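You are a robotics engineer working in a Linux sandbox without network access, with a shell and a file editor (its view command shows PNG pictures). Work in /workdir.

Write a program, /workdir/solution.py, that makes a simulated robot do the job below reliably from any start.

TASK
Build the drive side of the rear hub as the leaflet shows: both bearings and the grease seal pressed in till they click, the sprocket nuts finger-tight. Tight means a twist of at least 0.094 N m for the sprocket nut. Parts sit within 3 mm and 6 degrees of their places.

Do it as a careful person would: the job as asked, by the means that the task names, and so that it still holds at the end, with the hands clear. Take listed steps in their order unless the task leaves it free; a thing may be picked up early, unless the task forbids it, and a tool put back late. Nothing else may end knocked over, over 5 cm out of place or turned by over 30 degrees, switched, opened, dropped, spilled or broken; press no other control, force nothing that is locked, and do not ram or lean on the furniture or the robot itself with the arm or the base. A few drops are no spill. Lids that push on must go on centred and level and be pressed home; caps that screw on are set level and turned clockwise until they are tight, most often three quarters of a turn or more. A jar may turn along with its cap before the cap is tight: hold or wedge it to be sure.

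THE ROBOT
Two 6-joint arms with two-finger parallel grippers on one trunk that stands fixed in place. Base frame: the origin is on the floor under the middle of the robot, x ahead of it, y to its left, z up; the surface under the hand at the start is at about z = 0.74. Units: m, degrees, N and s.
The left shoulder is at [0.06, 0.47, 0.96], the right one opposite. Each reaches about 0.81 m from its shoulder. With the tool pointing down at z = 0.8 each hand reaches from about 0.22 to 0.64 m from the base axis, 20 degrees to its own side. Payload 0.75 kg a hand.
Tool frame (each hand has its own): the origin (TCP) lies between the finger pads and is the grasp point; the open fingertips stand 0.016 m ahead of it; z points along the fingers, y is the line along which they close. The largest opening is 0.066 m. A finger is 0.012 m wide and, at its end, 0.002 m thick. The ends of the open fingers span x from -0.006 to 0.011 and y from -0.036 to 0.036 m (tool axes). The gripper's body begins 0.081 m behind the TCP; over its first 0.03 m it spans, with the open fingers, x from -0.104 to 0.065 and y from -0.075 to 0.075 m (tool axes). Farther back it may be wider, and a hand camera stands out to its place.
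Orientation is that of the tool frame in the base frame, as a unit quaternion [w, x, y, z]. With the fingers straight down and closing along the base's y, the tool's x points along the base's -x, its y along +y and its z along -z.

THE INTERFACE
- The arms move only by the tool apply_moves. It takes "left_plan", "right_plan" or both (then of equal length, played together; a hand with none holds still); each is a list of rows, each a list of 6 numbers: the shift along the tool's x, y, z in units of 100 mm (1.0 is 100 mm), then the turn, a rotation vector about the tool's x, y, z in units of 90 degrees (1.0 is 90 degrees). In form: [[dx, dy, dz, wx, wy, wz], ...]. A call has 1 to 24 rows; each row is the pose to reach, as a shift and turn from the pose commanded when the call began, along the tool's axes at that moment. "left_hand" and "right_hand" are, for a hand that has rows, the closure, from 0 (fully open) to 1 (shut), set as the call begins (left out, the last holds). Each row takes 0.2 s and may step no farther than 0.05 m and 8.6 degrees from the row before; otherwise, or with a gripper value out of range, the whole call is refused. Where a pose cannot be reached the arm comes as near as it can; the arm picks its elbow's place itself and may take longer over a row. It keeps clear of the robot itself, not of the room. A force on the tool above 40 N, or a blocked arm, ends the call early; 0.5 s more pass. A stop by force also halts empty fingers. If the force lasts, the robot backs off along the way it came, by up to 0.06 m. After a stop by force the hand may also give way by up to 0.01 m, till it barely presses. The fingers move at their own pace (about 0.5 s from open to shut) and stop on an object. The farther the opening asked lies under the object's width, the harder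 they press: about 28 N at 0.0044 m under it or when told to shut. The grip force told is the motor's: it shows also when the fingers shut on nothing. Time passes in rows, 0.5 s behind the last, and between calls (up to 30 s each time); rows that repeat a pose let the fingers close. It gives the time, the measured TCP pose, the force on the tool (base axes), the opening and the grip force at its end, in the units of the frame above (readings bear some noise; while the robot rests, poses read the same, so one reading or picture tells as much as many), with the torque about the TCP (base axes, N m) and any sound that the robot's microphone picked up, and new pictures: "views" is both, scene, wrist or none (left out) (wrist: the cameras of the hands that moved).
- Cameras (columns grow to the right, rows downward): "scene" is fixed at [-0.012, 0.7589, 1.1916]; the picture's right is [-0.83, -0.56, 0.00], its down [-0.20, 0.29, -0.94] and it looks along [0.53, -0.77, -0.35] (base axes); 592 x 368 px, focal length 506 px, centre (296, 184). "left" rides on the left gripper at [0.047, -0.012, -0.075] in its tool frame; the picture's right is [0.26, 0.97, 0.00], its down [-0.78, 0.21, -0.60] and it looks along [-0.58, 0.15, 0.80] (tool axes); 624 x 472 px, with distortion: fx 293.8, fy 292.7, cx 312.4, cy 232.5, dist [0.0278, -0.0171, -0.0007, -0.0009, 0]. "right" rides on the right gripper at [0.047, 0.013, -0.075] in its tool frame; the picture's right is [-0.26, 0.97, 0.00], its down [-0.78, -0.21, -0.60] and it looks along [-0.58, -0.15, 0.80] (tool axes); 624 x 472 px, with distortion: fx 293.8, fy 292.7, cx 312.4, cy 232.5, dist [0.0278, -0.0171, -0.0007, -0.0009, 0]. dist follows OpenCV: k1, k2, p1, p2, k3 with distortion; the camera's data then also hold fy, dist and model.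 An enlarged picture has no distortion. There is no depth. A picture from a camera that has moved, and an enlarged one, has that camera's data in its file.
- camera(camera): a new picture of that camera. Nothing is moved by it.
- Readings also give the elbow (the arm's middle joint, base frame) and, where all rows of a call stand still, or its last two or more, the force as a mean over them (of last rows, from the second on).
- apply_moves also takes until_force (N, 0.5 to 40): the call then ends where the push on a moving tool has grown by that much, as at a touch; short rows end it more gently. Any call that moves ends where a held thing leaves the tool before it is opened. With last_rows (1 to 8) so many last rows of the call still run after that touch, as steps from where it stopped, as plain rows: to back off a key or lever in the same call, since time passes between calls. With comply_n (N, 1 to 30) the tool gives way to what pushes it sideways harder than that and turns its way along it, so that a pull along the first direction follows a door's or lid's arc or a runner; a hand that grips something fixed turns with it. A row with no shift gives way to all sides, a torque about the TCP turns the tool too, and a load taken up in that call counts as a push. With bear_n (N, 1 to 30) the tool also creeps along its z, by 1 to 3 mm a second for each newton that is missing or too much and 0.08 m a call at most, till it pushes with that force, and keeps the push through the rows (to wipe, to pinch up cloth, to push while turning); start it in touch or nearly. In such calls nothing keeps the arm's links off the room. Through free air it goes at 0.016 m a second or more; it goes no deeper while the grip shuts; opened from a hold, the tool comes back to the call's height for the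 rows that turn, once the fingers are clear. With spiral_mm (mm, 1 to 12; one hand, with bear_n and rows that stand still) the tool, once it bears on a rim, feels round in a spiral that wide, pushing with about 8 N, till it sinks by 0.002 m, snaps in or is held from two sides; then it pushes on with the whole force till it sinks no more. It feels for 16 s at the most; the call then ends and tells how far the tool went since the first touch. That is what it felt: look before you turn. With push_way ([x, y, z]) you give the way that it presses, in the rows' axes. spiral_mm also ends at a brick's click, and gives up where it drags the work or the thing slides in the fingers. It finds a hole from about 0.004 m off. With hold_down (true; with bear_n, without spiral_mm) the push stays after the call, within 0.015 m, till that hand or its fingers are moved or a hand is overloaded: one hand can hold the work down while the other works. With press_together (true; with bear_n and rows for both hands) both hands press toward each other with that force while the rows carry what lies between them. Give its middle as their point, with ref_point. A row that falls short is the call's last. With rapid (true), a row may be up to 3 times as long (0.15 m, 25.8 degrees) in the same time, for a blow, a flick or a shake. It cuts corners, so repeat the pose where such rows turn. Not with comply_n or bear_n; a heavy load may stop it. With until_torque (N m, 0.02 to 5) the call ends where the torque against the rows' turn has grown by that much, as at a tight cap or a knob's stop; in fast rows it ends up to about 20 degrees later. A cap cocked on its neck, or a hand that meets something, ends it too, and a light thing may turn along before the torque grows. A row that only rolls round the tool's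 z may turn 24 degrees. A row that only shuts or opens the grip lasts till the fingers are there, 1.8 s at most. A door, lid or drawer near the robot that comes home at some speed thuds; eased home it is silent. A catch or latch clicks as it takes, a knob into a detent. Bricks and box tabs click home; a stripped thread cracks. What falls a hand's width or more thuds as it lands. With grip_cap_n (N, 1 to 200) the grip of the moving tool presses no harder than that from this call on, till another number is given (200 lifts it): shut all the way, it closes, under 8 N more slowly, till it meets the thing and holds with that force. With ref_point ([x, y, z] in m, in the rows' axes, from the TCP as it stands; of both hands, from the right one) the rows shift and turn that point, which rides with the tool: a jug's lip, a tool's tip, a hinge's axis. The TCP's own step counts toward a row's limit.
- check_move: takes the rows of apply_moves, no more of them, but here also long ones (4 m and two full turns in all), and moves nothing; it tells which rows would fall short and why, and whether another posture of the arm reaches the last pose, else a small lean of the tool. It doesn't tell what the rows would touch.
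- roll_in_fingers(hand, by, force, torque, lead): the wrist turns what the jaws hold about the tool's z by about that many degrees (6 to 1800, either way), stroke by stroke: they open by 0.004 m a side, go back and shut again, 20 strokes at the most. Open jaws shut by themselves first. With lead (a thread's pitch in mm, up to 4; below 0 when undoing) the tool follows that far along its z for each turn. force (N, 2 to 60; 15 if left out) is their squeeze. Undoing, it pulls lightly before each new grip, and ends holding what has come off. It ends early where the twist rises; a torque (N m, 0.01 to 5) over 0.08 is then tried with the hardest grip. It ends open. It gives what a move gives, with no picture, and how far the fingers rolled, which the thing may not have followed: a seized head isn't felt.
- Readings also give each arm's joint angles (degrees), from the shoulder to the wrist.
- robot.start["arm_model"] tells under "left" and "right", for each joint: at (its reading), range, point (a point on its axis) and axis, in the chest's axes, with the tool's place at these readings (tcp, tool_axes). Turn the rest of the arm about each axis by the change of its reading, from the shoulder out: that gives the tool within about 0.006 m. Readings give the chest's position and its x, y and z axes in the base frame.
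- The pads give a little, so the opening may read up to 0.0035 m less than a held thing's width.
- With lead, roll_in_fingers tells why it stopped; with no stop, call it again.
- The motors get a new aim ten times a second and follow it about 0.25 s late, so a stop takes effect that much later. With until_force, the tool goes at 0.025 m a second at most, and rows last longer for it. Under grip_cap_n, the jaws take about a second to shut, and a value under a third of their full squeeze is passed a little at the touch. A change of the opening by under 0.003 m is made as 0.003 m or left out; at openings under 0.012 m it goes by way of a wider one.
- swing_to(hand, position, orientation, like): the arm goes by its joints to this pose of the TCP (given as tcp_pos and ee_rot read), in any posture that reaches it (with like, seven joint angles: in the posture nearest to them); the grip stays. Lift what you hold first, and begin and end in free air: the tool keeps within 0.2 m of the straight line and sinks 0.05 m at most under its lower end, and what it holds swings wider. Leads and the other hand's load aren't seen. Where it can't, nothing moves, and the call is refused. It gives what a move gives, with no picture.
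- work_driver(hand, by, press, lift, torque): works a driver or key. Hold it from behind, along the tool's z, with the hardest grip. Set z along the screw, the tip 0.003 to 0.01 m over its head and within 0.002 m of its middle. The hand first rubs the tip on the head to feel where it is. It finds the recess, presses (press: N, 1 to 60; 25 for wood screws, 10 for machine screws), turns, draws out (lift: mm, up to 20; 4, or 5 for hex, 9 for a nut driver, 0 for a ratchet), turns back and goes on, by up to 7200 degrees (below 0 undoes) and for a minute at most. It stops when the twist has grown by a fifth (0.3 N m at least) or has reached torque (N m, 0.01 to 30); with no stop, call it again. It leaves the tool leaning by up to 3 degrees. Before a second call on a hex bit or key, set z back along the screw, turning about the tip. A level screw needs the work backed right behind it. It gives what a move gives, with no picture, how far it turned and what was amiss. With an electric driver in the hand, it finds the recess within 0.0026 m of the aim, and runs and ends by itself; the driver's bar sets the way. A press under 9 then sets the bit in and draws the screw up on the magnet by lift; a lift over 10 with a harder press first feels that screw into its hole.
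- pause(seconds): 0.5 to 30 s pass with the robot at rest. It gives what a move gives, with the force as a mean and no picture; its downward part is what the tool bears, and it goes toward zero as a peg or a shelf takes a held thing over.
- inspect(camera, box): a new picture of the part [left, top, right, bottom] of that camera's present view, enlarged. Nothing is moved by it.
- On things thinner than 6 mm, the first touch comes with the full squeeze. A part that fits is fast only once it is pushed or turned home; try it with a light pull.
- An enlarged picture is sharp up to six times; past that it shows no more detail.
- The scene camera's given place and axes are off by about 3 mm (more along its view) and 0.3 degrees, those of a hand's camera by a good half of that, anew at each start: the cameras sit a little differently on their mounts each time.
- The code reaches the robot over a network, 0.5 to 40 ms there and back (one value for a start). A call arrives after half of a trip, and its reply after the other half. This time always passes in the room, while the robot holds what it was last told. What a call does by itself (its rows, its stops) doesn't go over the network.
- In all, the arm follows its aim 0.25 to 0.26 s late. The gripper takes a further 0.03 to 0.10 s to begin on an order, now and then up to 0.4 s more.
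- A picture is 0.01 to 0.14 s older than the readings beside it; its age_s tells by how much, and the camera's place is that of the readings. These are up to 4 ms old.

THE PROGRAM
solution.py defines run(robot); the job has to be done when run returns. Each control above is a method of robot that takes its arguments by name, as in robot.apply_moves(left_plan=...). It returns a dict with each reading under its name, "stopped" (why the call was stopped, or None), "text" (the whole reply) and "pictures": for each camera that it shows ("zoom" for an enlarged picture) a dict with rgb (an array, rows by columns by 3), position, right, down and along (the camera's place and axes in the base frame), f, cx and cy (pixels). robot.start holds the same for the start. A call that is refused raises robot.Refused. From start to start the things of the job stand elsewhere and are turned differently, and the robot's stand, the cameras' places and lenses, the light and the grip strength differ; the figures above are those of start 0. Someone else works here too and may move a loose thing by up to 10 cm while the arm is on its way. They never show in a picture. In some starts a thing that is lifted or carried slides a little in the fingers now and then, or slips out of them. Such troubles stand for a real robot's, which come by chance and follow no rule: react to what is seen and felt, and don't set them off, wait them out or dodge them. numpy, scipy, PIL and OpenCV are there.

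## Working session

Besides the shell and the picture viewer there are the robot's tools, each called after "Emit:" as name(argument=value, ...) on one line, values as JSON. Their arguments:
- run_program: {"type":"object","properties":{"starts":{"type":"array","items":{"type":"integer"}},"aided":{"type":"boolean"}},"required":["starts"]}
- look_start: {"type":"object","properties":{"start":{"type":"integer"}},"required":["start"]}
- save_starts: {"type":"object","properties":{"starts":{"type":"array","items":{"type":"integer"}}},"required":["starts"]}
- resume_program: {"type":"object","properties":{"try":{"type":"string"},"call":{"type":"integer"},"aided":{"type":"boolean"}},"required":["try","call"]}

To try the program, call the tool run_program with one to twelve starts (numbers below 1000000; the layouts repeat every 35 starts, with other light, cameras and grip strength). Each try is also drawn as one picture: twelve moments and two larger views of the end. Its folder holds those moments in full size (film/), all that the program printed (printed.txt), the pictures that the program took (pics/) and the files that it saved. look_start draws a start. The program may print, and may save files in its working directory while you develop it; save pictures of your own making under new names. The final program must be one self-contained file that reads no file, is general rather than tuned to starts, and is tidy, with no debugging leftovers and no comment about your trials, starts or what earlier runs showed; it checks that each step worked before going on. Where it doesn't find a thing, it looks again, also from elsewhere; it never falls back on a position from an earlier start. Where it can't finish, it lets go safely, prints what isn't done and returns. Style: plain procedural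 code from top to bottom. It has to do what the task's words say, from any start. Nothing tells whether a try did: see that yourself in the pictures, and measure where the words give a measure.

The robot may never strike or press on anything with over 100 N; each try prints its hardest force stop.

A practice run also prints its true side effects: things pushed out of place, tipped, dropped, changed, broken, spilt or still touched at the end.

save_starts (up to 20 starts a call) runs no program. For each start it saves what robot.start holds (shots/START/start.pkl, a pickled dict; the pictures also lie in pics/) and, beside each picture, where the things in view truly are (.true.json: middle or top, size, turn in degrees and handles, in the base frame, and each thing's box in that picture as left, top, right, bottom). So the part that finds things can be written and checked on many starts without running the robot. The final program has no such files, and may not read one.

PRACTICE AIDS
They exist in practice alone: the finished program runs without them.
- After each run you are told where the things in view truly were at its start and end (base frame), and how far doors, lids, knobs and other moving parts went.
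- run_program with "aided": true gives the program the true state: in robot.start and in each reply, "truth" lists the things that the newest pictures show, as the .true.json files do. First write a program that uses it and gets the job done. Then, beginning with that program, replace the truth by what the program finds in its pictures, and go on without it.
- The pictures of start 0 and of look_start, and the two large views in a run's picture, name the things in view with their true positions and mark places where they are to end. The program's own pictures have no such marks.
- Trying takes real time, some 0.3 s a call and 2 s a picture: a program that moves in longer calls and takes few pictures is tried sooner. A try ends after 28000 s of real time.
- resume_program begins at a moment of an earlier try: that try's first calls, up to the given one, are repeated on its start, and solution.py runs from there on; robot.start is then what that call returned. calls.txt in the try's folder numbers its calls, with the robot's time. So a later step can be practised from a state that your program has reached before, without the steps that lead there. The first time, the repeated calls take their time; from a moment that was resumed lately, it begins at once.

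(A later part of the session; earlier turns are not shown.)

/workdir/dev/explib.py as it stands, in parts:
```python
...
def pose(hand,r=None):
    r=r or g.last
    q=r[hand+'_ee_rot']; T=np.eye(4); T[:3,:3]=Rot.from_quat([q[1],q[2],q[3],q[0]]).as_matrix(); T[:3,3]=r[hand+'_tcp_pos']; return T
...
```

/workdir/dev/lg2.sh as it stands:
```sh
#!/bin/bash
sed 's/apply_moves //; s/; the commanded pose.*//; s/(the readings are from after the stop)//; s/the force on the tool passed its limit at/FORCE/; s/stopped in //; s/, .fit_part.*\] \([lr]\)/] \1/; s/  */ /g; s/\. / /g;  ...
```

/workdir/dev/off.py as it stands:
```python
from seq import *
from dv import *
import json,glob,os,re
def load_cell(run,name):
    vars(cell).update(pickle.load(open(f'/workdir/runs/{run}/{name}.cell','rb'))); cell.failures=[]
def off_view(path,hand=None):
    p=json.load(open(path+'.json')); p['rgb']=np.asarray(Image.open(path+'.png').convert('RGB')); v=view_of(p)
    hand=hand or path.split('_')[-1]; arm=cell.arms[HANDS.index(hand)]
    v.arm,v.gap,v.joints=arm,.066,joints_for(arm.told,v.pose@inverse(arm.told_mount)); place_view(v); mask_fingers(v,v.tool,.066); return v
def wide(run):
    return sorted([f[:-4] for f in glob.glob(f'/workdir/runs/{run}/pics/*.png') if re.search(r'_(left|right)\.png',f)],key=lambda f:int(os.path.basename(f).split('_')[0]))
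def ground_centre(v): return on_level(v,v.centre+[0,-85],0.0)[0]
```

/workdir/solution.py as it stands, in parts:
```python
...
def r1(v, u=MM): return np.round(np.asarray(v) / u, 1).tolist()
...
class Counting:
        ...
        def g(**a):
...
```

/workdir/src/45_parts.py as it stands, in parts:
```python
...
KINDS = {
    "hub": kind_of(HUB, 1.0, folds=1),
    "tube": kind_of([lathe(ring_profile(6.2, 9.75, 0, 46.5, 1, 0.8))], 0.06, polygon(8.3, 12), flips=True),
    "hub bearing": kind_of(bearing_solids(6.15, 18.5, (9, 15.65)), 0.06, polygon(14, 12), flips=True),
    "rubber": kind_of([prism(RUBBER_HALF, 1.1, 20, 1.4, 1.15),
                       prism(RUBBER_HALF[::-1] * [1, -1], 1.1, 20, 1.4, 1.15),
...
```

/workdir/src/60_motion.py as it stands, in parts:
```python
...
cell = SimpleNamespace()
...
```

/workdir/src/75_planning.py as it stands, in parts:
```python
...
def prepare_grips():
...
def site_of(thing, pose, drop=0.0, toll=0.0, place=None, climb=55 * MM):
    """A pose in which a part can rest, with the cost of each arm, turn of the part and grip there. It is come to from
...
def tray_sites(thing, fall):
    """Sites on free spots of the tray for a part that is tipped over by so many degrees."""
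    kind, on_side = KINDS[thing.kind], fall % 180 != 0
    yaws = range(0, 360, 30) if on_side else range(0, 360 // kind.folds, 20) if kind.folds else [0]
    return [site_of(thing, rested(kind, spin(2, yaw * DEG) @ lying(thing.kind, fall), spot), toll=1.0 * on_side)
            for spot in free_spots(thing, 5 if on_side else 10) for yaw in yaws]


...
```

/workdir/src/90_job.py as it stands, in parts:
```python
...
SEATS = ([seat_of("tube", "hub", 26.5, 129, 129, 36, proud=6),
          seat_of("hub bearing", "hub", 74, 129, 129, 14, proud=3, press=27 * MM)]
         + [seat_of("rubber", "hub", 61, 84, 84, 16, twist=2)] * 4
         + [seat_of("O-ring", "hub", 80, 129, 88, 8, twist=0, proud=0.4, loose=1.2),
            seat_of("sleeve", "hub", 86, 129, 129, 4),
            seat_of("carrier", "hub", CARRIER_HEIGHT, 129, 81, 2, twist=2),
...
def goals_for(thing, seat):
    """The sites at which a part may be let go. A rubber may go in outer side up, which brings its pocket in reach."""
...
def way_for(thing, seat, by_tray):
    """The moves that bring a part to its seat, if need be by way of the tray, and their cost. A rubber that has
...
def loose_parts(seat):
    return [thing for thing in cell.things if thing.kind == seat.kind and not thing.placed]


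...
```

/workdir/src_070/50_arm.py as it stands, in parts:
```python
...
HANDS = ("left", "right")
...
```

```bash
cd /workdir/dev; export OMP_NUM_THREADS=1; cat > t_or.py <<'EOF'
from off import *
prepare_grips(); K=KINDS['O-ring']
for run in sys.argv[1:]:
    load_cell(run,'s5'); seat=SEATS[6]; thing=loose_parts(seat)[0]
    st=site_of(thing,thing.pose); g=goals_for(thing,seat)
    print(run,r1(cell.arms[0].true.shoulder),'start',np.round(st.cost.min((1,2)),1),'goal',np.round(g[0].cost.min((1,2)),1),[np.round(s.cost.min((1,2)),1).tolist() for s in tray_sites(thing,0)][:3])
    for by in (0,1):
        m,c=way_for(thing,seat,by); print('  ',by,round(c,1),[(HANDS[x[0]],x[1],r1(x[3].pose[:3,3]),round(x[3].cost[x[0],:,x[1]].min(),1)) for x in m])
EOF
python3 t_or.py 070_start26 070_start31 070_start25 070_start21 070_start27 068_start53 068_start54 068_start40 2>&1 | grep -v "^Trace\|^  File\|^    "; grep -h "^== O-ring" ../runs/06[28]*/log.txt ../runs/070*/log.txt | dev/lg2.sh 2>/dev/null| head -0;  grep "^== O-ring" ../runs/068*/log.txt ../runs/070*/log.txt | ./lg2.sh 150 | cut -c9- | sed 's/.log.txt:== O-ring//'
```

```text
070_start26 [-522.3, 511.3, 209.9] start [0.2 inf] goal [1.6 0.6] [[0.2, 0.2], [0.2, 0.3], [0.2, 0.2]]
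   0 13.8 [('left', 69, [0.0, 0.0, 80.0], 6.4)]
   1 13.8 [('left', 69, [0.0, 0.0, 80.0], 6.4)]
070_start31 [-530.8, 520.6, 211.6] start [0.3 inf] goal [18.1  0.5] [[0.2, 0.2], [0.2, 1.0], [1.1, 0.2]]
   0 inf []
   1 inf []
070_start25 [-520.3, 418.8, 211.8] start [0.2 inf] goal [0.5 5.3] [[0.4, 0.2], [0.2, 0.4], [0.2, 0.9]]
   0 9.1 [('left', 65, [0.0, 0.0, 80.0], 2.2)]
   1 9.1 [('left', 65, [0.0, 0.0, 80.0], 2.2)]
070_start21 [-418.9, 472.1, 211.1] start [0.2 inf] goal [0.3 0.3] [[0.2, 0.2], [0.2, 0.2], [0.2, 0.2]]
   0 8.5 [('left', 62, [0.0, 0.0, 80.0], 1.8)]
   1 8.5 [('left', 62, [0.0, 0.0, 80.0], 1.8)]
070_start27 [-418.2, 467.4, 213.0] start [0.2 inf] goal [0.2 0.2] [[0.2, 0.2], [0.2, 0.2], [0.3, 0.2]]
   0 9.3 [('left', 65, [0.0, 0.0, 80.0], 2.1)]
   1 9.3 [('left', 65, [0.0, 0.0, 80.0], 2.1)]
068_start53 [-417.7, 518.2, 210.9] start [0.2 inf] goal [0.5 0.2] [[0.2, 0.2], [0.2, 0.3], [0.3, 0.2]]
   0 9.0 [('left', 65, [0.0, 0.0, 80.0], 2.2)]
   1 9.0 [('left', 65, [0.0, 0.0, 80.0], 2.2)]
068_start54 [-464.0, 525.0, 211.6] start [0.2 inf] goal [0.9 0.2] [[0.2, 0.2], [0.2, 0.4], [0.2, 0.5]]
   0 10.2 [('left', 67, [0.0, 0.0, 80.0], 3.1)]
   1 10.2 [('left', 67, [0.0, 0.0, 80.0], 3.1)]
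068_start40 [-519.6, 468.4, 212.6] start [0.2 inf] goal [0.8 0.9] [[0.2, 0.2], [0.5, 0.2], [0.2, 0.6]]
   0 10.2 [('left', 67, [0.0, 0.0, 80.0], 3.1)]
   1 10.2 [('left', 67, [0.0, 0.0, 80.0], 3.1)]
068_start37 left [70 300 14] t 0 -> [0 0 80] t 0 cost 2.3 2.7 tilt 30 30 w 4.0 rise 6
068_start38 left [70 301 14] t 0 -> [0 0 80] t 0 cost 1.5 1.6 tilt 20 20 w 4.0 rise 6
068_start38 left [72 301 14] t 0 -> [0 0 80] t 0 cost 1.5 1.6 tilt 20 20 w 4.0 rise 6
068_start40 left [70 300 14] t 0 -> [0 0 80] t 0 cost 1.8 3.4 tilt 25 25 w 4.0 rise 6
068_start41 left [70 299 15] t 1 -> [0 0 80] t 0 cost 1.4 1.6 tilt 20 20 w 4.0 rise 6
068_start41 left [72 300 14] t 0 -> [0 0 80] t 0 cost 1.5 1.6 tilt 20 20 w 4.0 rise 6
068_start42 left [70 300 14] t 0 -> [0 0 80] t 0 cost 2.3 2.7 tilt 30 30 w 4.0 rise 6
068_start44 left [69 300 14] t 0 -> [0 0 80] t 0 cost 1.4 1.6 tilt 20 20 w 4.0 rise 6
068_start46 left [70 300 14] t 0 -> [0 0 80] t 0 cost 2.2 2.7 tilt 30 30 w 4.0 rise 6
068_start48 left [70 299 14] t 0 -> [0 0 80] t 0 cost 1.5 1.6 tilt 20 20 w 4.0 rise 6
068_start52 left [70 300 13] t 0 -> [0 0 80] t 0 cost 2.3 2.7 tilt 30 30 w 4.0 rise 6
068_start52 left [71 300 14] t 0 -> [0 0 80] t 0 cost 1.8 2.2 tilt 25 25 w 4.0 rise 6
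068_start52 left [72 300 14] t 0 -> [0 0 80] t 0 cost 1.5 2.2 tilt 20 20 w 4.0 rise 6
068_start53 left [70 300 14] t 1 -> [0 0 80] t 0 cost 1.8 2.2 tilt 24 25 w 4.0 rise 6
068_start54 left [71 300 14] t 0 -> [0 0 80] t 0 cost 2.1 3.1 tilt 30 30 w 4.0 rise 6
068_start54 left [71 300 14] t 0 -> [0 0 80] t 0 cost 2.1 3.1 tilt 30 30 w 4.0 rise 6
070_start20 left [70 300 14] t 0 -> [0 0 80] t 0 cost 2.3 2.8 tilt 30 30 w 4.0 rise 6
070_start20 left [70 300 13] t 0 -> [0 0 80] t 0 cost 2.3 2.8 tilt 30 30 w 4.0 rise 6
070_start21 left [70 301 14] t 0 -> [0 0 80] t 0 cost 1.7 1.8 tilt 20 20 w 4.0 rise 6
070_start22 left [71 300 14] t 0 -> [0 0 80] t 0 cost 1.9 2.1 tilt 25 25 w 4.0 rise 6
070_start22 left [71 300 14] t 0 -> [0 0 80] t 0 cost 1.7 1.8 tilt 20 20 w 4.0 rise 6
070_start23 left [71 300 14] t 0 -> [0 0 80] t 0 cost 1.8 2.1 tilt 25 25 w 4.0 rise 6
070_start24 left [70 301 14] t 0 -> [0 0 80] t 0 cost 1.5 1.6 tilt 20 20 w 4.0 rise 6
070_start26 left [69 300 14] t 0 -> [0 0 80] t 0 cost 2.4 6.4 tilt 35 35 w 4.0 rise 6
070_start27 left [70 300 14] t 0 -> [0 0 80] t 0 cost 2.1 2.1 tilt 25 25 w 4.0 rise 6
070_start28 left [70 301 14] t 0 -> [0 0 80] t 0 cost 1.5 1.6 tilt 20 20 w 4.0 rise 6
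070_start29 left [71 300 14] t 0 -> [0 0 80] t 0 cost 1.5 1.6 tilt 20 20 w 4.0 rise 6
070_start30 left [70 301 14] t 0 -> [0 0 80] t 0 cost 1.7 1.8 tilt 20 20 w 4.0 rise 6
070_start31 left [69 306 22] t 12 -> [0 0 80] t 0 cost 1.5 19.3 tilt 49 45 w 4.0 rise 8
070_start31 left [70 303 19] t 29 -> [0 0 80] t 0 cost 2.1 20.0 tilt 42 45 w 4.0 rise 8
070_start31 right [6 -2 83] t 14 -> [0 0 80] t 0 cost 1.6 2.7 tilt 26 30 w 4.0 rise 6
070_start31 right [7 -2 83] t 9 -> [0 0 80] t 0 cost 2.2 3.0 tilt 25 30 w 4.0 rise 6
```

```bash
cd /workdir; ls runs/070_start27/pics | awk -F_ '$1>=570 && $1<=692' | grep png | tr '\n' ' '; grep -n "f13[0-9]\|f14[0-3]" runs/070_start27/fits.txt | cut -c1-110
```

```text
577_zoom.png 581_zoom.png 582_zoom.png 585_zoom.png 598_zoom.png 599_zoom.png 603_zoom.png 611_zoom.png 613_zoom.png 622_zoom.png 623_zoom.png 624_zoom.png 625_zoom.png 626_zoom.png 627_zoom.png 628_zoom.png 629_zoom.png 631_zoom.png 637_zoom.png 639_zoom.png 640_zoom.png 641_zoom.png 642_zoom.png 643_zoom.png 644_zoom.png 645_zoom.png 646_zoom.png 647_zoom.png 648_zoom.png 649_zoom.png 650_zoom.png 651_zoom.png 652_zoom.png 653_zoom.png 654_zoom.png 655_zoom.png 656_zoom.png 657_zoom.png 659_zoom.png 660_zoom.png 662_zoom.png 663_zoom.png 664_zoom.png 665_zoom.png 666_zoom.png 667_zoom.png 668_zoom.png 670_zoom.png 671_zoom.png 672_zoom.png 673_zoom.png 674_zoom.png 675_zoom.png 676_zoom.png 677_zoom.png 678_zoom.png 679_zoom.png 681_zoom.png 682_zoom.png 683_zoom.png 685_zoom.png 686_zoom.png 688_zoom.png 689_zoom.png 690_zoom.png 691_zoom.png 692_zoom.png 130:  f130 c551 see_placed seal share 0.99 n336 d [0.0, -0.0, 1.1] [0.0, 0.3, 0.0]
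131:  f131 c554 see_resting collar share 0.90 n222 d [0.1, -0.5, 1.5] [-0.0, -0.0, -0.0]
132:  f132 c562 see_held collar share 0.83 n190 d [-0.1, -0.1, -0.2] [0.0, -0.1, 0.1]
133:  f133 c564 see_held collar share 0.76 n190 d [-0.0, -0.0, 0.0] [0.0, -0.0, 0.0]
134:  f134 c587 see_resting collar share 0.02 n243 d [2.4, -0.5, -0.9] [-0.1, -0.1, 1.1]
135:  f135 c587 see_resting collar share 0.03 n241 d [-3.0, 4.9, 2.4] [0.1, 1.3, -0.6]
136:  f136 c587 see_resting collar share 0.03 n242 d [-1.7, 3.7, 1.5] [0.1, 0.2, -1.4]
137:  f137 c587 see_resting collar share 0.01 n240 d [-1.2, 4.9, 2.1] [0.1, 0.6, -1.2]
138:  f138 c668 see_resting collar share 0.11 n238 d [2.1, 2.2, 2.3] [-0.2, -0.5, 2.0]
139:  f139 c668 see_resting collar share 0.09 n240 d [2.8, 2.1, 1.3] [-0.1, 0.4, 1.1]
140:  f140 c668 see_resting collar share 0.11 n235 d [-2.9, 6.8, 0.1] [-0.2, -1.4, 3.8]
141:  f141 c668 see_resting collar share 0.14 n237 d [3.0, 1.7, 1.9] [0.1, -0.9, -1.5]
142:  f142 c694 see_resting collar share 0.87 n246 d [0.7, 2.1, 1.5] [-0.0, 0.0, 0.0]
143:  f143 c702 see_held collar share 0.93 n206 d [0.1, 0.4, -0.3] [-0.1, -0.0, 0.0]
```

```bash
cd /workdir; ls; wc -l src/*; ls -d 07* 06*| tail -40
```

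```text
__pycache__
build.py
dev
head.txt
pics
runs
shots
solution.py
src
src_068
src_069
src_070
start0
tools_view.py
   101 src/10_geometry.py
   192 src/20_shapes.py
    42 src/30_hand_shape.py
   189 src/40_vision.py
    84 src/45_parts.py
    80 src/50_arm.py
   316 src/60_motion.py
   168 src/70_looking.py
   316 src/72_finding.py
   275 src/75_planning.py
   432 src/80_handling.py
   142 src/85_nuts.py
   212 src/90_job.py
  2549 totalls: cannot access '07*': No such file or directory
ls: cannot access '06*': No such file or directory
```

```bash
cd /workdir; cat src/75_planning.py
```

```text
# ---------------------------------------------------------------- choosing an arm, a grip and places to regrip

TIP = np.array([2.5, 0, 16]) * MM
TOES = TIP + np.array([[-6, 0, 0], [6, 0, 0]]) * MM
SLACK = 8 * MM
REGRIP = 5.0


def pinches(width, toes, bites=(6,), middle=(0, 0), across=90, tilts=range(-60, 61, 3), cost=0.0, frame=ORIGIN):
    """Grips as (tool pose in the part's frame, width, cost). The jaws close along the bearing `across`, their
    lowest corner is at a height in `toes`, and their tips reach `bites` past the middle; the first of each is best."""
    grips = []
    for tilt, roll, toe, bite in itertools.product(tilts, (0, 180), toes, bites):
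        axes = spin(2, (across - 90) * DEG) @ spin(1, (180 - tilt) * DEG) @ spin(2, roll * DEG)
        anchor = TIP - UP * bite * MM
        place = np.r_[np.array(middle) * MM, toe * MM - ((TOES - anchor) @ axes[2]).min()]
        grips.append((frame @ pose_of(place - axes @ anchor, axes), width * MM,
                      cost + 0.5 * toes.index(toe) + 0.5 * bites.index(bite)))
    return grips


def upside_down(kind):
    return pose_of(UP * KINDS[kind].height, np.diag([-1.0, 1, -1]))


def grips_for(kind):
    level, steep = range(0, 61, 3), range(0, 91, 3)
    if kind == "tube":
        return pinches(19.5, (32, 17), (6, 3.5), tilts=steep)
    if kind in ("hub bearing", "carrier bearing"):
        return pinches(2 * KINDS[kind].radius / MM, (4.8,), (6.5,), tilts=level)
    if kind == "seal":
        return pinches(40, (2.8,), (6.5,), tilts=level) + pinches(7.6, (1.5,), (3,), (0, 16.2), tilts=level, cost=6)
    if kind == "collar":
        return pinches(24, (9.5, 3), (6, 3.5), tilts=steep)
    if kind == "O-ring":
        rolled = [pose_of(np.array([-25, 0, 1.5]) * MM, spin(1, -roll * DEG)) for roll in (20, 25, 30, 35)]
        return (pinches(4, (1,), (3,), middle=(0, 25), tilts=range(-45, 46, 3), cost=1)
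                + sum((pinches(4, (-0.6,), (0,), across=0, tilts=[0], frame=frame) for frame in rolled), []))
    if kind == "sleeve":
        return (pinches(16.6, (4.2,), (6, 3), tilts=steep)
                + pinches(23, (8,), (3,), tilts=steep, cost=1, frame=upside_down(kind)))
    if kind == "nut":
        return pinches(13, (2.6,), (2.5, 5), tilts=steep) + sum((
            pinches(15, (2.2,), (2.5, 1), across=0, tilts=steep, cost=2, frame=frame)
            for frame in (ORIGIN, upside_down(kind))), [])
    if kind == "carrier":
        return sum((pinches(53.8, (24,), (7,), across=across, tilts=level) for across in range(0, 90, 10)), [])
    if kind == "sprocket":
        return sum((pinches(44.5, (toe,), (6.5,), 50 * heading(across * DEG)[:2], across, cost=cost)
                    for toe, tooth, cost in ((-2, 0, 0), (1.5, 0.5, 6)) for across in (np.arange(17) + tooth) * 360 / 34), [])
    on_end = pose_of(np.array([-13.55, 0, 10.5]) * MM, spin(1, 90 * DEG))
    return sum((pinches(27.5, (11, 3), middle=(0.2, side * 8), across=0)
                + pinches(34.3, (13,), middle=(0, side * 23.4), tilts=range(-24, 25, 3), cost=5)
                + pinches(34.3, (15.2,), middle=(0, side * 23), tilts=range(-63, 64, 3), cost=14)
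                + pinches(19, (13,), middle=(0, side * 11), across=0, cost=1, frame=on_end)
                + pinches(27.5, (11,), middle=(-0.2, side * 8), across=0, cost=1, frame=upside_down(kind))
                for side in (-1, 1)), [])


def prepare_grips():
    for name in set(KINDS) - {"hub", "driver"}:
        kind = KINDS[name]
        kind.grips, kind.widths, kind.costs = map(np.array, zip(*grips_for(name)))
        count = kind.folds or 24
        turns = [pose_of(rotation=spin(2, k * 2 * math.pi / count)) for k in range(count)]
        kind.turns = np.array(turns + [upside_down(name) @ each for each in turns if kind.flips])


def posture_cost(arm, tools, widths):
    """How awkward each tool pose is for an arm, more so if one like it has failed; infinite if it is out of reach
    or down on the table."""
    cost = np.full(tools.shape[:-2], np.inf)
    fair = tools[..., 2, 2] < -0.4
    tools, widths = tools[fair], np.broadcast_to(widths, fair.shape)[fair]
    joints = joints_for(arm.true, tools)
    toes = np.vstack([TOES, TOES]) + np.multiply.outer(widths / 2 + SLACK / 2 + 2 * MM, np.outer([1, 1, -1, -1], [0, 1, 0]))
    toes = toes @ np.swapaxes(tools[:, :3, :3], 1, 2) + tools[:, None, :3, 3]
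    body = (tools[:, 2, :3] @ BODY_BALLS[:, :3].T + tools[:, 2, 3:] - BODY_BALLS[:, 3]).min(1)
    margin = joint_margin(joints)
    good = (margin > 4 * DEG) & (body > TABLE + 2 * MM) & ((toes[..., 2] - floor_under(toes, 1 * MM)).min(1) > 0.8 * MM)
    sight = tools[:, 2, :3] @ unit(TIP - arm.mount[:3, 3])
    awkward = (1.5 * (1 - tools[:, 2, 2] ** 2) + 5 * np.maximum(0, 0.68 + tools[:, 2, 2]) + 4 * tools[:, 2, 1] ** 2
               + 1.5 * (1 - sight ** 2) + 6 * np.maximum(0, 0.5 + sight)
               + np.maximum(0, 1 - margin / (14 * DEG)) + 3 * np.maximum(0, 1 - (joints[:, 2] - 16 * DEG) / (36 * DEG)) ** 2)
    for failed in cell.failures:
        alike = (tools[:, :3, :3] * failed[:3, :3]).sum((1, 2)) > 2.85
        awkward += 1.5 * (alike & (np.linalg.norm(tools[:, :3, 3] - failed[:3, 3], axis=1) < 20 * MM))
    cost[fair] = np.where(good, awkward, np.inf)
    return cost


def site_of(thing, pose, drop=0.0, toll=0.0, place=None, climb=55 * MM):
    """A pose in which a part can rest, with the cost of each arm, turn of the part and grip there. It is come to from
    `climb` above, and may be let go up to `drop` above it. A site on the work has its `place` there. A strained
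    shoulder can't lift, and with a stretched elbow its friction reads as a force that stops the arm."""
    kind = KINDS[thing.kind]
    tools = pose @ kind.turns[:, None] @ kind.grips
    cost = np.stack([posture_cost(arm, tools, kind.widths) for arm in cell.arms])
    for arm, costs in zip(cell.arms, cost):
        joints = joints_for(arm.true, tools[np.isfinite(costs)])
        strain = strain_on(arm, joints, thing) / STALL
        costs[np.isfinite(costs)] += ((4000 if place is None else 30) * np.maximum(0, strain - 0.87) ** 2
                                      + 60 * np.maximum(0, strain / np.sin(joints[:, 2]) - 1.35) ** 2)
    return SimpleNamespace(pose=pose, drop=drop, place=place, climb=climb, cost=cost + toll, checked=np.isinf(cost),
                           rise=np.zeros(cost.shape, np.float32))


def way_up(tool):
    """The way in which open jaws leave a part: as near to upward as their faces allow."""
    return unit(UP - tool[..., :3, 1] * tool[..., 2:3, 1])


def check_site(thing, site, side, turns, grips):
    """Find out how low the open hand can go there, and raise the costs by how tight it is."""
    kind, arm = KINDS[thing.kind], cell.arms[side]
    held, balls = kind.turns[turns] @ kind.grips[grips], hand_cloud(kind.widths[grips] + SLACK)
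    roomy = balls + np.multiply.outer(np.minimum(0.12 * (TIP[2] - balls[..., 2]), 10 * MM), [0, 0, 0, 1])
    others = obstacles(thing)

    def room(which, rise, cloud, bodies, floor=True):
        moved = site.pose @ held[which]
        moved[:, :3, 3] += (UP if site.drop else way_up(moved)) * np.reshape(rise, (-1, 1))
        joints = joints_for(arm.true, moved)
        return np.where(joint_margin(joints) > 2 * DEG, room_for(arm, joints, cloud[which], bodies, 3 * MM, floor), -1)

    rise = np.full(len(held), np.inf)
    least = -2 * MM if thing.kind == "rubber" else 0.8 * MM  # A finger wedges its way into a rubber's slot.
    left = np.flatnonzero(room(slice(None), 0, balls, [(kind.solids, site.pose)]) > least)
    for height in np.arange(0, site.drop + 0.1 * MM, 2 * MM):
        if len(left):
            clear = room(left, height, balls, others) > 1.2 * MM
            rise[left[clear]], left = height, left[~clear]
    extra, fair = rise * 100, np.flatnonzero(np.isfinite(rise))
    for height in (9 * MM, 20 * MM, 35 * MM, 55 * MM, site.climb):
        if len(fair):
            clear = room(fair, np.maximum(height, rise[fair] + min(height, 35 * MM)), balls, others) > 1.2 * MM
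            extra[fair[~clear]], fair = np.inf, fair[clear]
    if len(fair):
        extra[fair] += 0.3 * np.maximum(0, 3 - room(fair, rise[fair], roomy, others, floor=False) / MM)
    site.cost[side, turns, grips] += extra
    site.rise[side, turns, grips], site.checked[side, turns, grips] = rise, True


def cheapest_way(thing, start, goals, relays):
    """The moves (arm's side, grip, site from, site to) that bring a part to one of its goals, and their cost."""
    kind, sites = KINDS[thing.kind], [start] + relays + goals
    least = np.array([site.cost.min(1) for site in sites]) + kind.costs / 2
    while True:
        to_go = [np.where(np.arange(len(sites)) > len(relays), 0.0, np.inf)]
        for _ in range(4 if relays else 1):
            onward = (least + to_go[-1][:, None, None]).min(0)
            to_go.append(np.minimum(to_go[-1], (least + onward).min((1, 2)) + REGRIP))
        if np.isinf(to_go[-1][0]):
            return [], np.inf
        moves, here, sure = [], 0, True
        for rest in to_go[-2::-1]:
            if here <= len(relays):
                totals = least[here] + least + rest[:, None, None]
                there, side, grip = np.unravel_index(totals.argmin(), totals.shape)
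                moves.append((side, grip, sites[here], sites[there]))
                for end, other in ((here, there), (there, here)):
                    site = sites[end]
                    hope = np.where(site.checked[side], np.inf, site.cost[side] + least[other, side] + kind.costs / 2)
                    if np.isfinite(hope[site.cost[side, :, grip].argmin(), grip]):
                        best = np.argsort(hope, axis=None)[:min(40, np.isfinite(hope).sum())]
                        check_site(thing, site, side, *np.unravel_index(best, hope.shape))
                        least[end], sure = site.cost.min(1) + kind.costs / 2, False
                here = there
        if sure:
            return moves, to_go[-1][0]


def can_spare(arm, tools, spare):
    """Which tool poses an arm would still reach if they turned out so much farther and lower."""
    farther = tools.copy()
    farther[:, :3, 3] += spare * (unit(tools[:, :3, 3] - arm.true.shoulder) - UP / 2)
    return joint_margin(joints_for(arm.true, farther)) > 2 * DEG


def easiest_of(thing, tools, gaps, tolls, most, spare=0.0):
    """The arm and the number of the least awkward of some tool poses that the hand can come down to, with some reach
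    to spare; or None."""
    costs = np.array([posture_cost(arm, tools, gaps) + tolls + 0.7 * arm.parked for arm in cell.arms])
    costs[~np.array([can_spare(arm, tools, spare) for arm in cell.arms])] = np.inf
    order = np.argsort(costs, axis=None)[:min(most, np.isfinite(costs).sum())]
    for side, k in np.array(np.unravel_index(order, costs.shape)).T:
        arm, balls = cell.arms[side], hand_cloud(np.broadcast_to(gaps, len(tools))[k])
        path = joints_for(arm.true, np.array([shifted(tools[k], UP * rise * MM) for rise in (0.5, 12, 25, 45)]))
        if joint_margin(path).min() > 0 and room_for(arm, path, balls, obstacles(thing), 3 * MM).min() > 0.8 * MM:
            return arm, k
    return None


def rested(kind, rotation, spot):
    """The pose of a part that is turned so and touches the tray or the table with its middle over a spot."""
    pose = pose_of(np.r_[spot[:2], 0], rotation) @ pose_of(-UP * kind.height / 2)
    points = carry(pose, kind.skin)
    return shifted(pose, -UP * (points[:, 2] - floor_under(points)).min())


def free_spots(thing, count):
    """Places on the tray with room for a part, far from each other and best near to both arms. The thin sprocket may
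    hang over the edge, where the fingers get past its underside."""
    kind = KINDS[thing.kind]
    inset = 13 * MM if thing.kind == "sprocket" else min(kind.reach + 8 * MM, 44 * MM)
    (x0, y0), (x1, y1) = SLAB[0].corners.min(0) + inset, SLAB[0].corners.max(0) - inset
    step = (5 if thing.kind in CIRCLES else 10) * MM
    spots = np.stack(np.meshgrid(np.arange(x0, x1, step), np.arange(y0, y1, step), [0.0]), -1).reshape(-1, 3)
    column = np.array([3, 12, 21, 50])[:, None] * MM * UP
    room = np.hypot(*(spots[:, :2] - PROP * MM).T) - 48 * MM
    for solids, pose in obstacles(thing):
        for solid in solids:
            near = np.linalg.norm(spots - carry(pose, solid.points).mean(0), axis=1) < 0.25
            points = carry(inverse(pose), (spots[near, None] + column).reshape(-1, 3))
            room[near] = np.minimum(room[near], distance_to(solid, points).reshape(-1, len(column)).min(1))
    room -= kind.radius
    farthest = np.max([np.linalg.norm(spots - arm.true.shoulder, axis=1) for arm in cell.arms], 0)
    worth, chosen = np.where(room > 5 * MM, 3 * np.minimum(room, 30 * MM) - farthest, -np.inf), []
    while len(chosen) < count and np.isfinite(worth.max()):
        chosen.append(spots[worth.argmax()])
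        worth[np.linalg.norm(spots - chosen[-1], axis=1) < 45 * MM] = -np.inf
    return chosen


def tray_sites(thing, fall):
    """Sites on free spots of the tray for a part that is tipped over by so many degrees."""
    kind, on_side = KINDS[thing.kind], fall % 180 != 0
    yaws = range(0, 360, 30) if on_side else range(0, 360 // kind.folds, 20) if kind.folds else [0]
    return [site_of(thing, rested(kind, spin(2, yaw * DEG) @ lying(thing.kind, fall), spot), toll=1.0 * on_side)
            for spot in free_spots(thing, 5 if on_side else 10) for yaw in yaws]


def falls_of(thing):
    """The lies that a part has gone through, from upright to its present one."""
    falls, cosine = (0,) + FALLS.get(thing.kind, ()), np.clip(thing.pose[2, 2], -1, 1)
    tilt = math.acos(abs(cosine) if KINDS[thing.kind].flips else cosine) / DEG
    return falls[:1 + np.abs(np.abs(falls) - tilt).argmin()]


def way_out(thing):
    """The shortest level shift that takes a part out from under any loose one that hangs over it."""
    points, ways = carry(thing.pose, KINDS[thing.kind].skin), spin(2, np.arange(0, 360, 20) * DEG)[:, :, 0]
    loose = obstacles(thing, *[other for other in cell.things if other.placed])[1:]

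    def room(shifts, bodies):
        return clearance(points + shifts[:, None], np.zeros(len(points)), bodies, 3 * MM)

    for length in np.arange(0, 61, 4) * MM:
        above = np.min([room(ways * length + UP * rise * MM, loose) for rise in (4, 8, 12, 18)], 0)
        if above.max() > (2.5 if length else -0.5) * MM:
            return ways[above.argmax()] * length
        ways = ways[room(ways * (length + 4 * MM), obstacles(thing)) > -0.5 * MM]
        if not len(ways):
            break
    return np.zeros(3)


def way_near(arm, thing):
    """The level shift over the tray that most eases a shoulder which could hardly lift a gripped part where it is."""
    points, ways = carry(thing.pose, KINDS[thing.kind].skin), spin(2, np.arange(0, 360, 10) * DEG)[:, :, 0]
    best, least = np.zeros(3), strain_on(arm, arm.joints, thing)
    for length in np.arange(5, 71, 5) * MM if least > 0.895 * STALL else ():
        if least > 0.88 * STALL and len(ways):
            joints = joints_for(arm.true, np.array([shifted(tool_of(arm), way * length) for way in ways]))
            clouds, bodies = points + ways[:, None] * length, obstacles(thing)
            clear = ((clearance(clouds, np.zeros(len(points)), bodies, 3 * MM) > 2 * MM) & (joint_margin(joints) > 2 * DEG)
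                     & ((clouds[..., 2] - floor_under(clouds)).min(1) > -1.5 * MM)
                     & (room_for(arm, joints, hand_cloud(arm.gap), bodies) > 2 * MM))
            ways, strains = ways[clear], strain_on(arm, joints[clear], thing)
            if clear.any() and strains.min() < least:
                best, least = ways[strains.argmin()] * length, strains.min()
    return best
```

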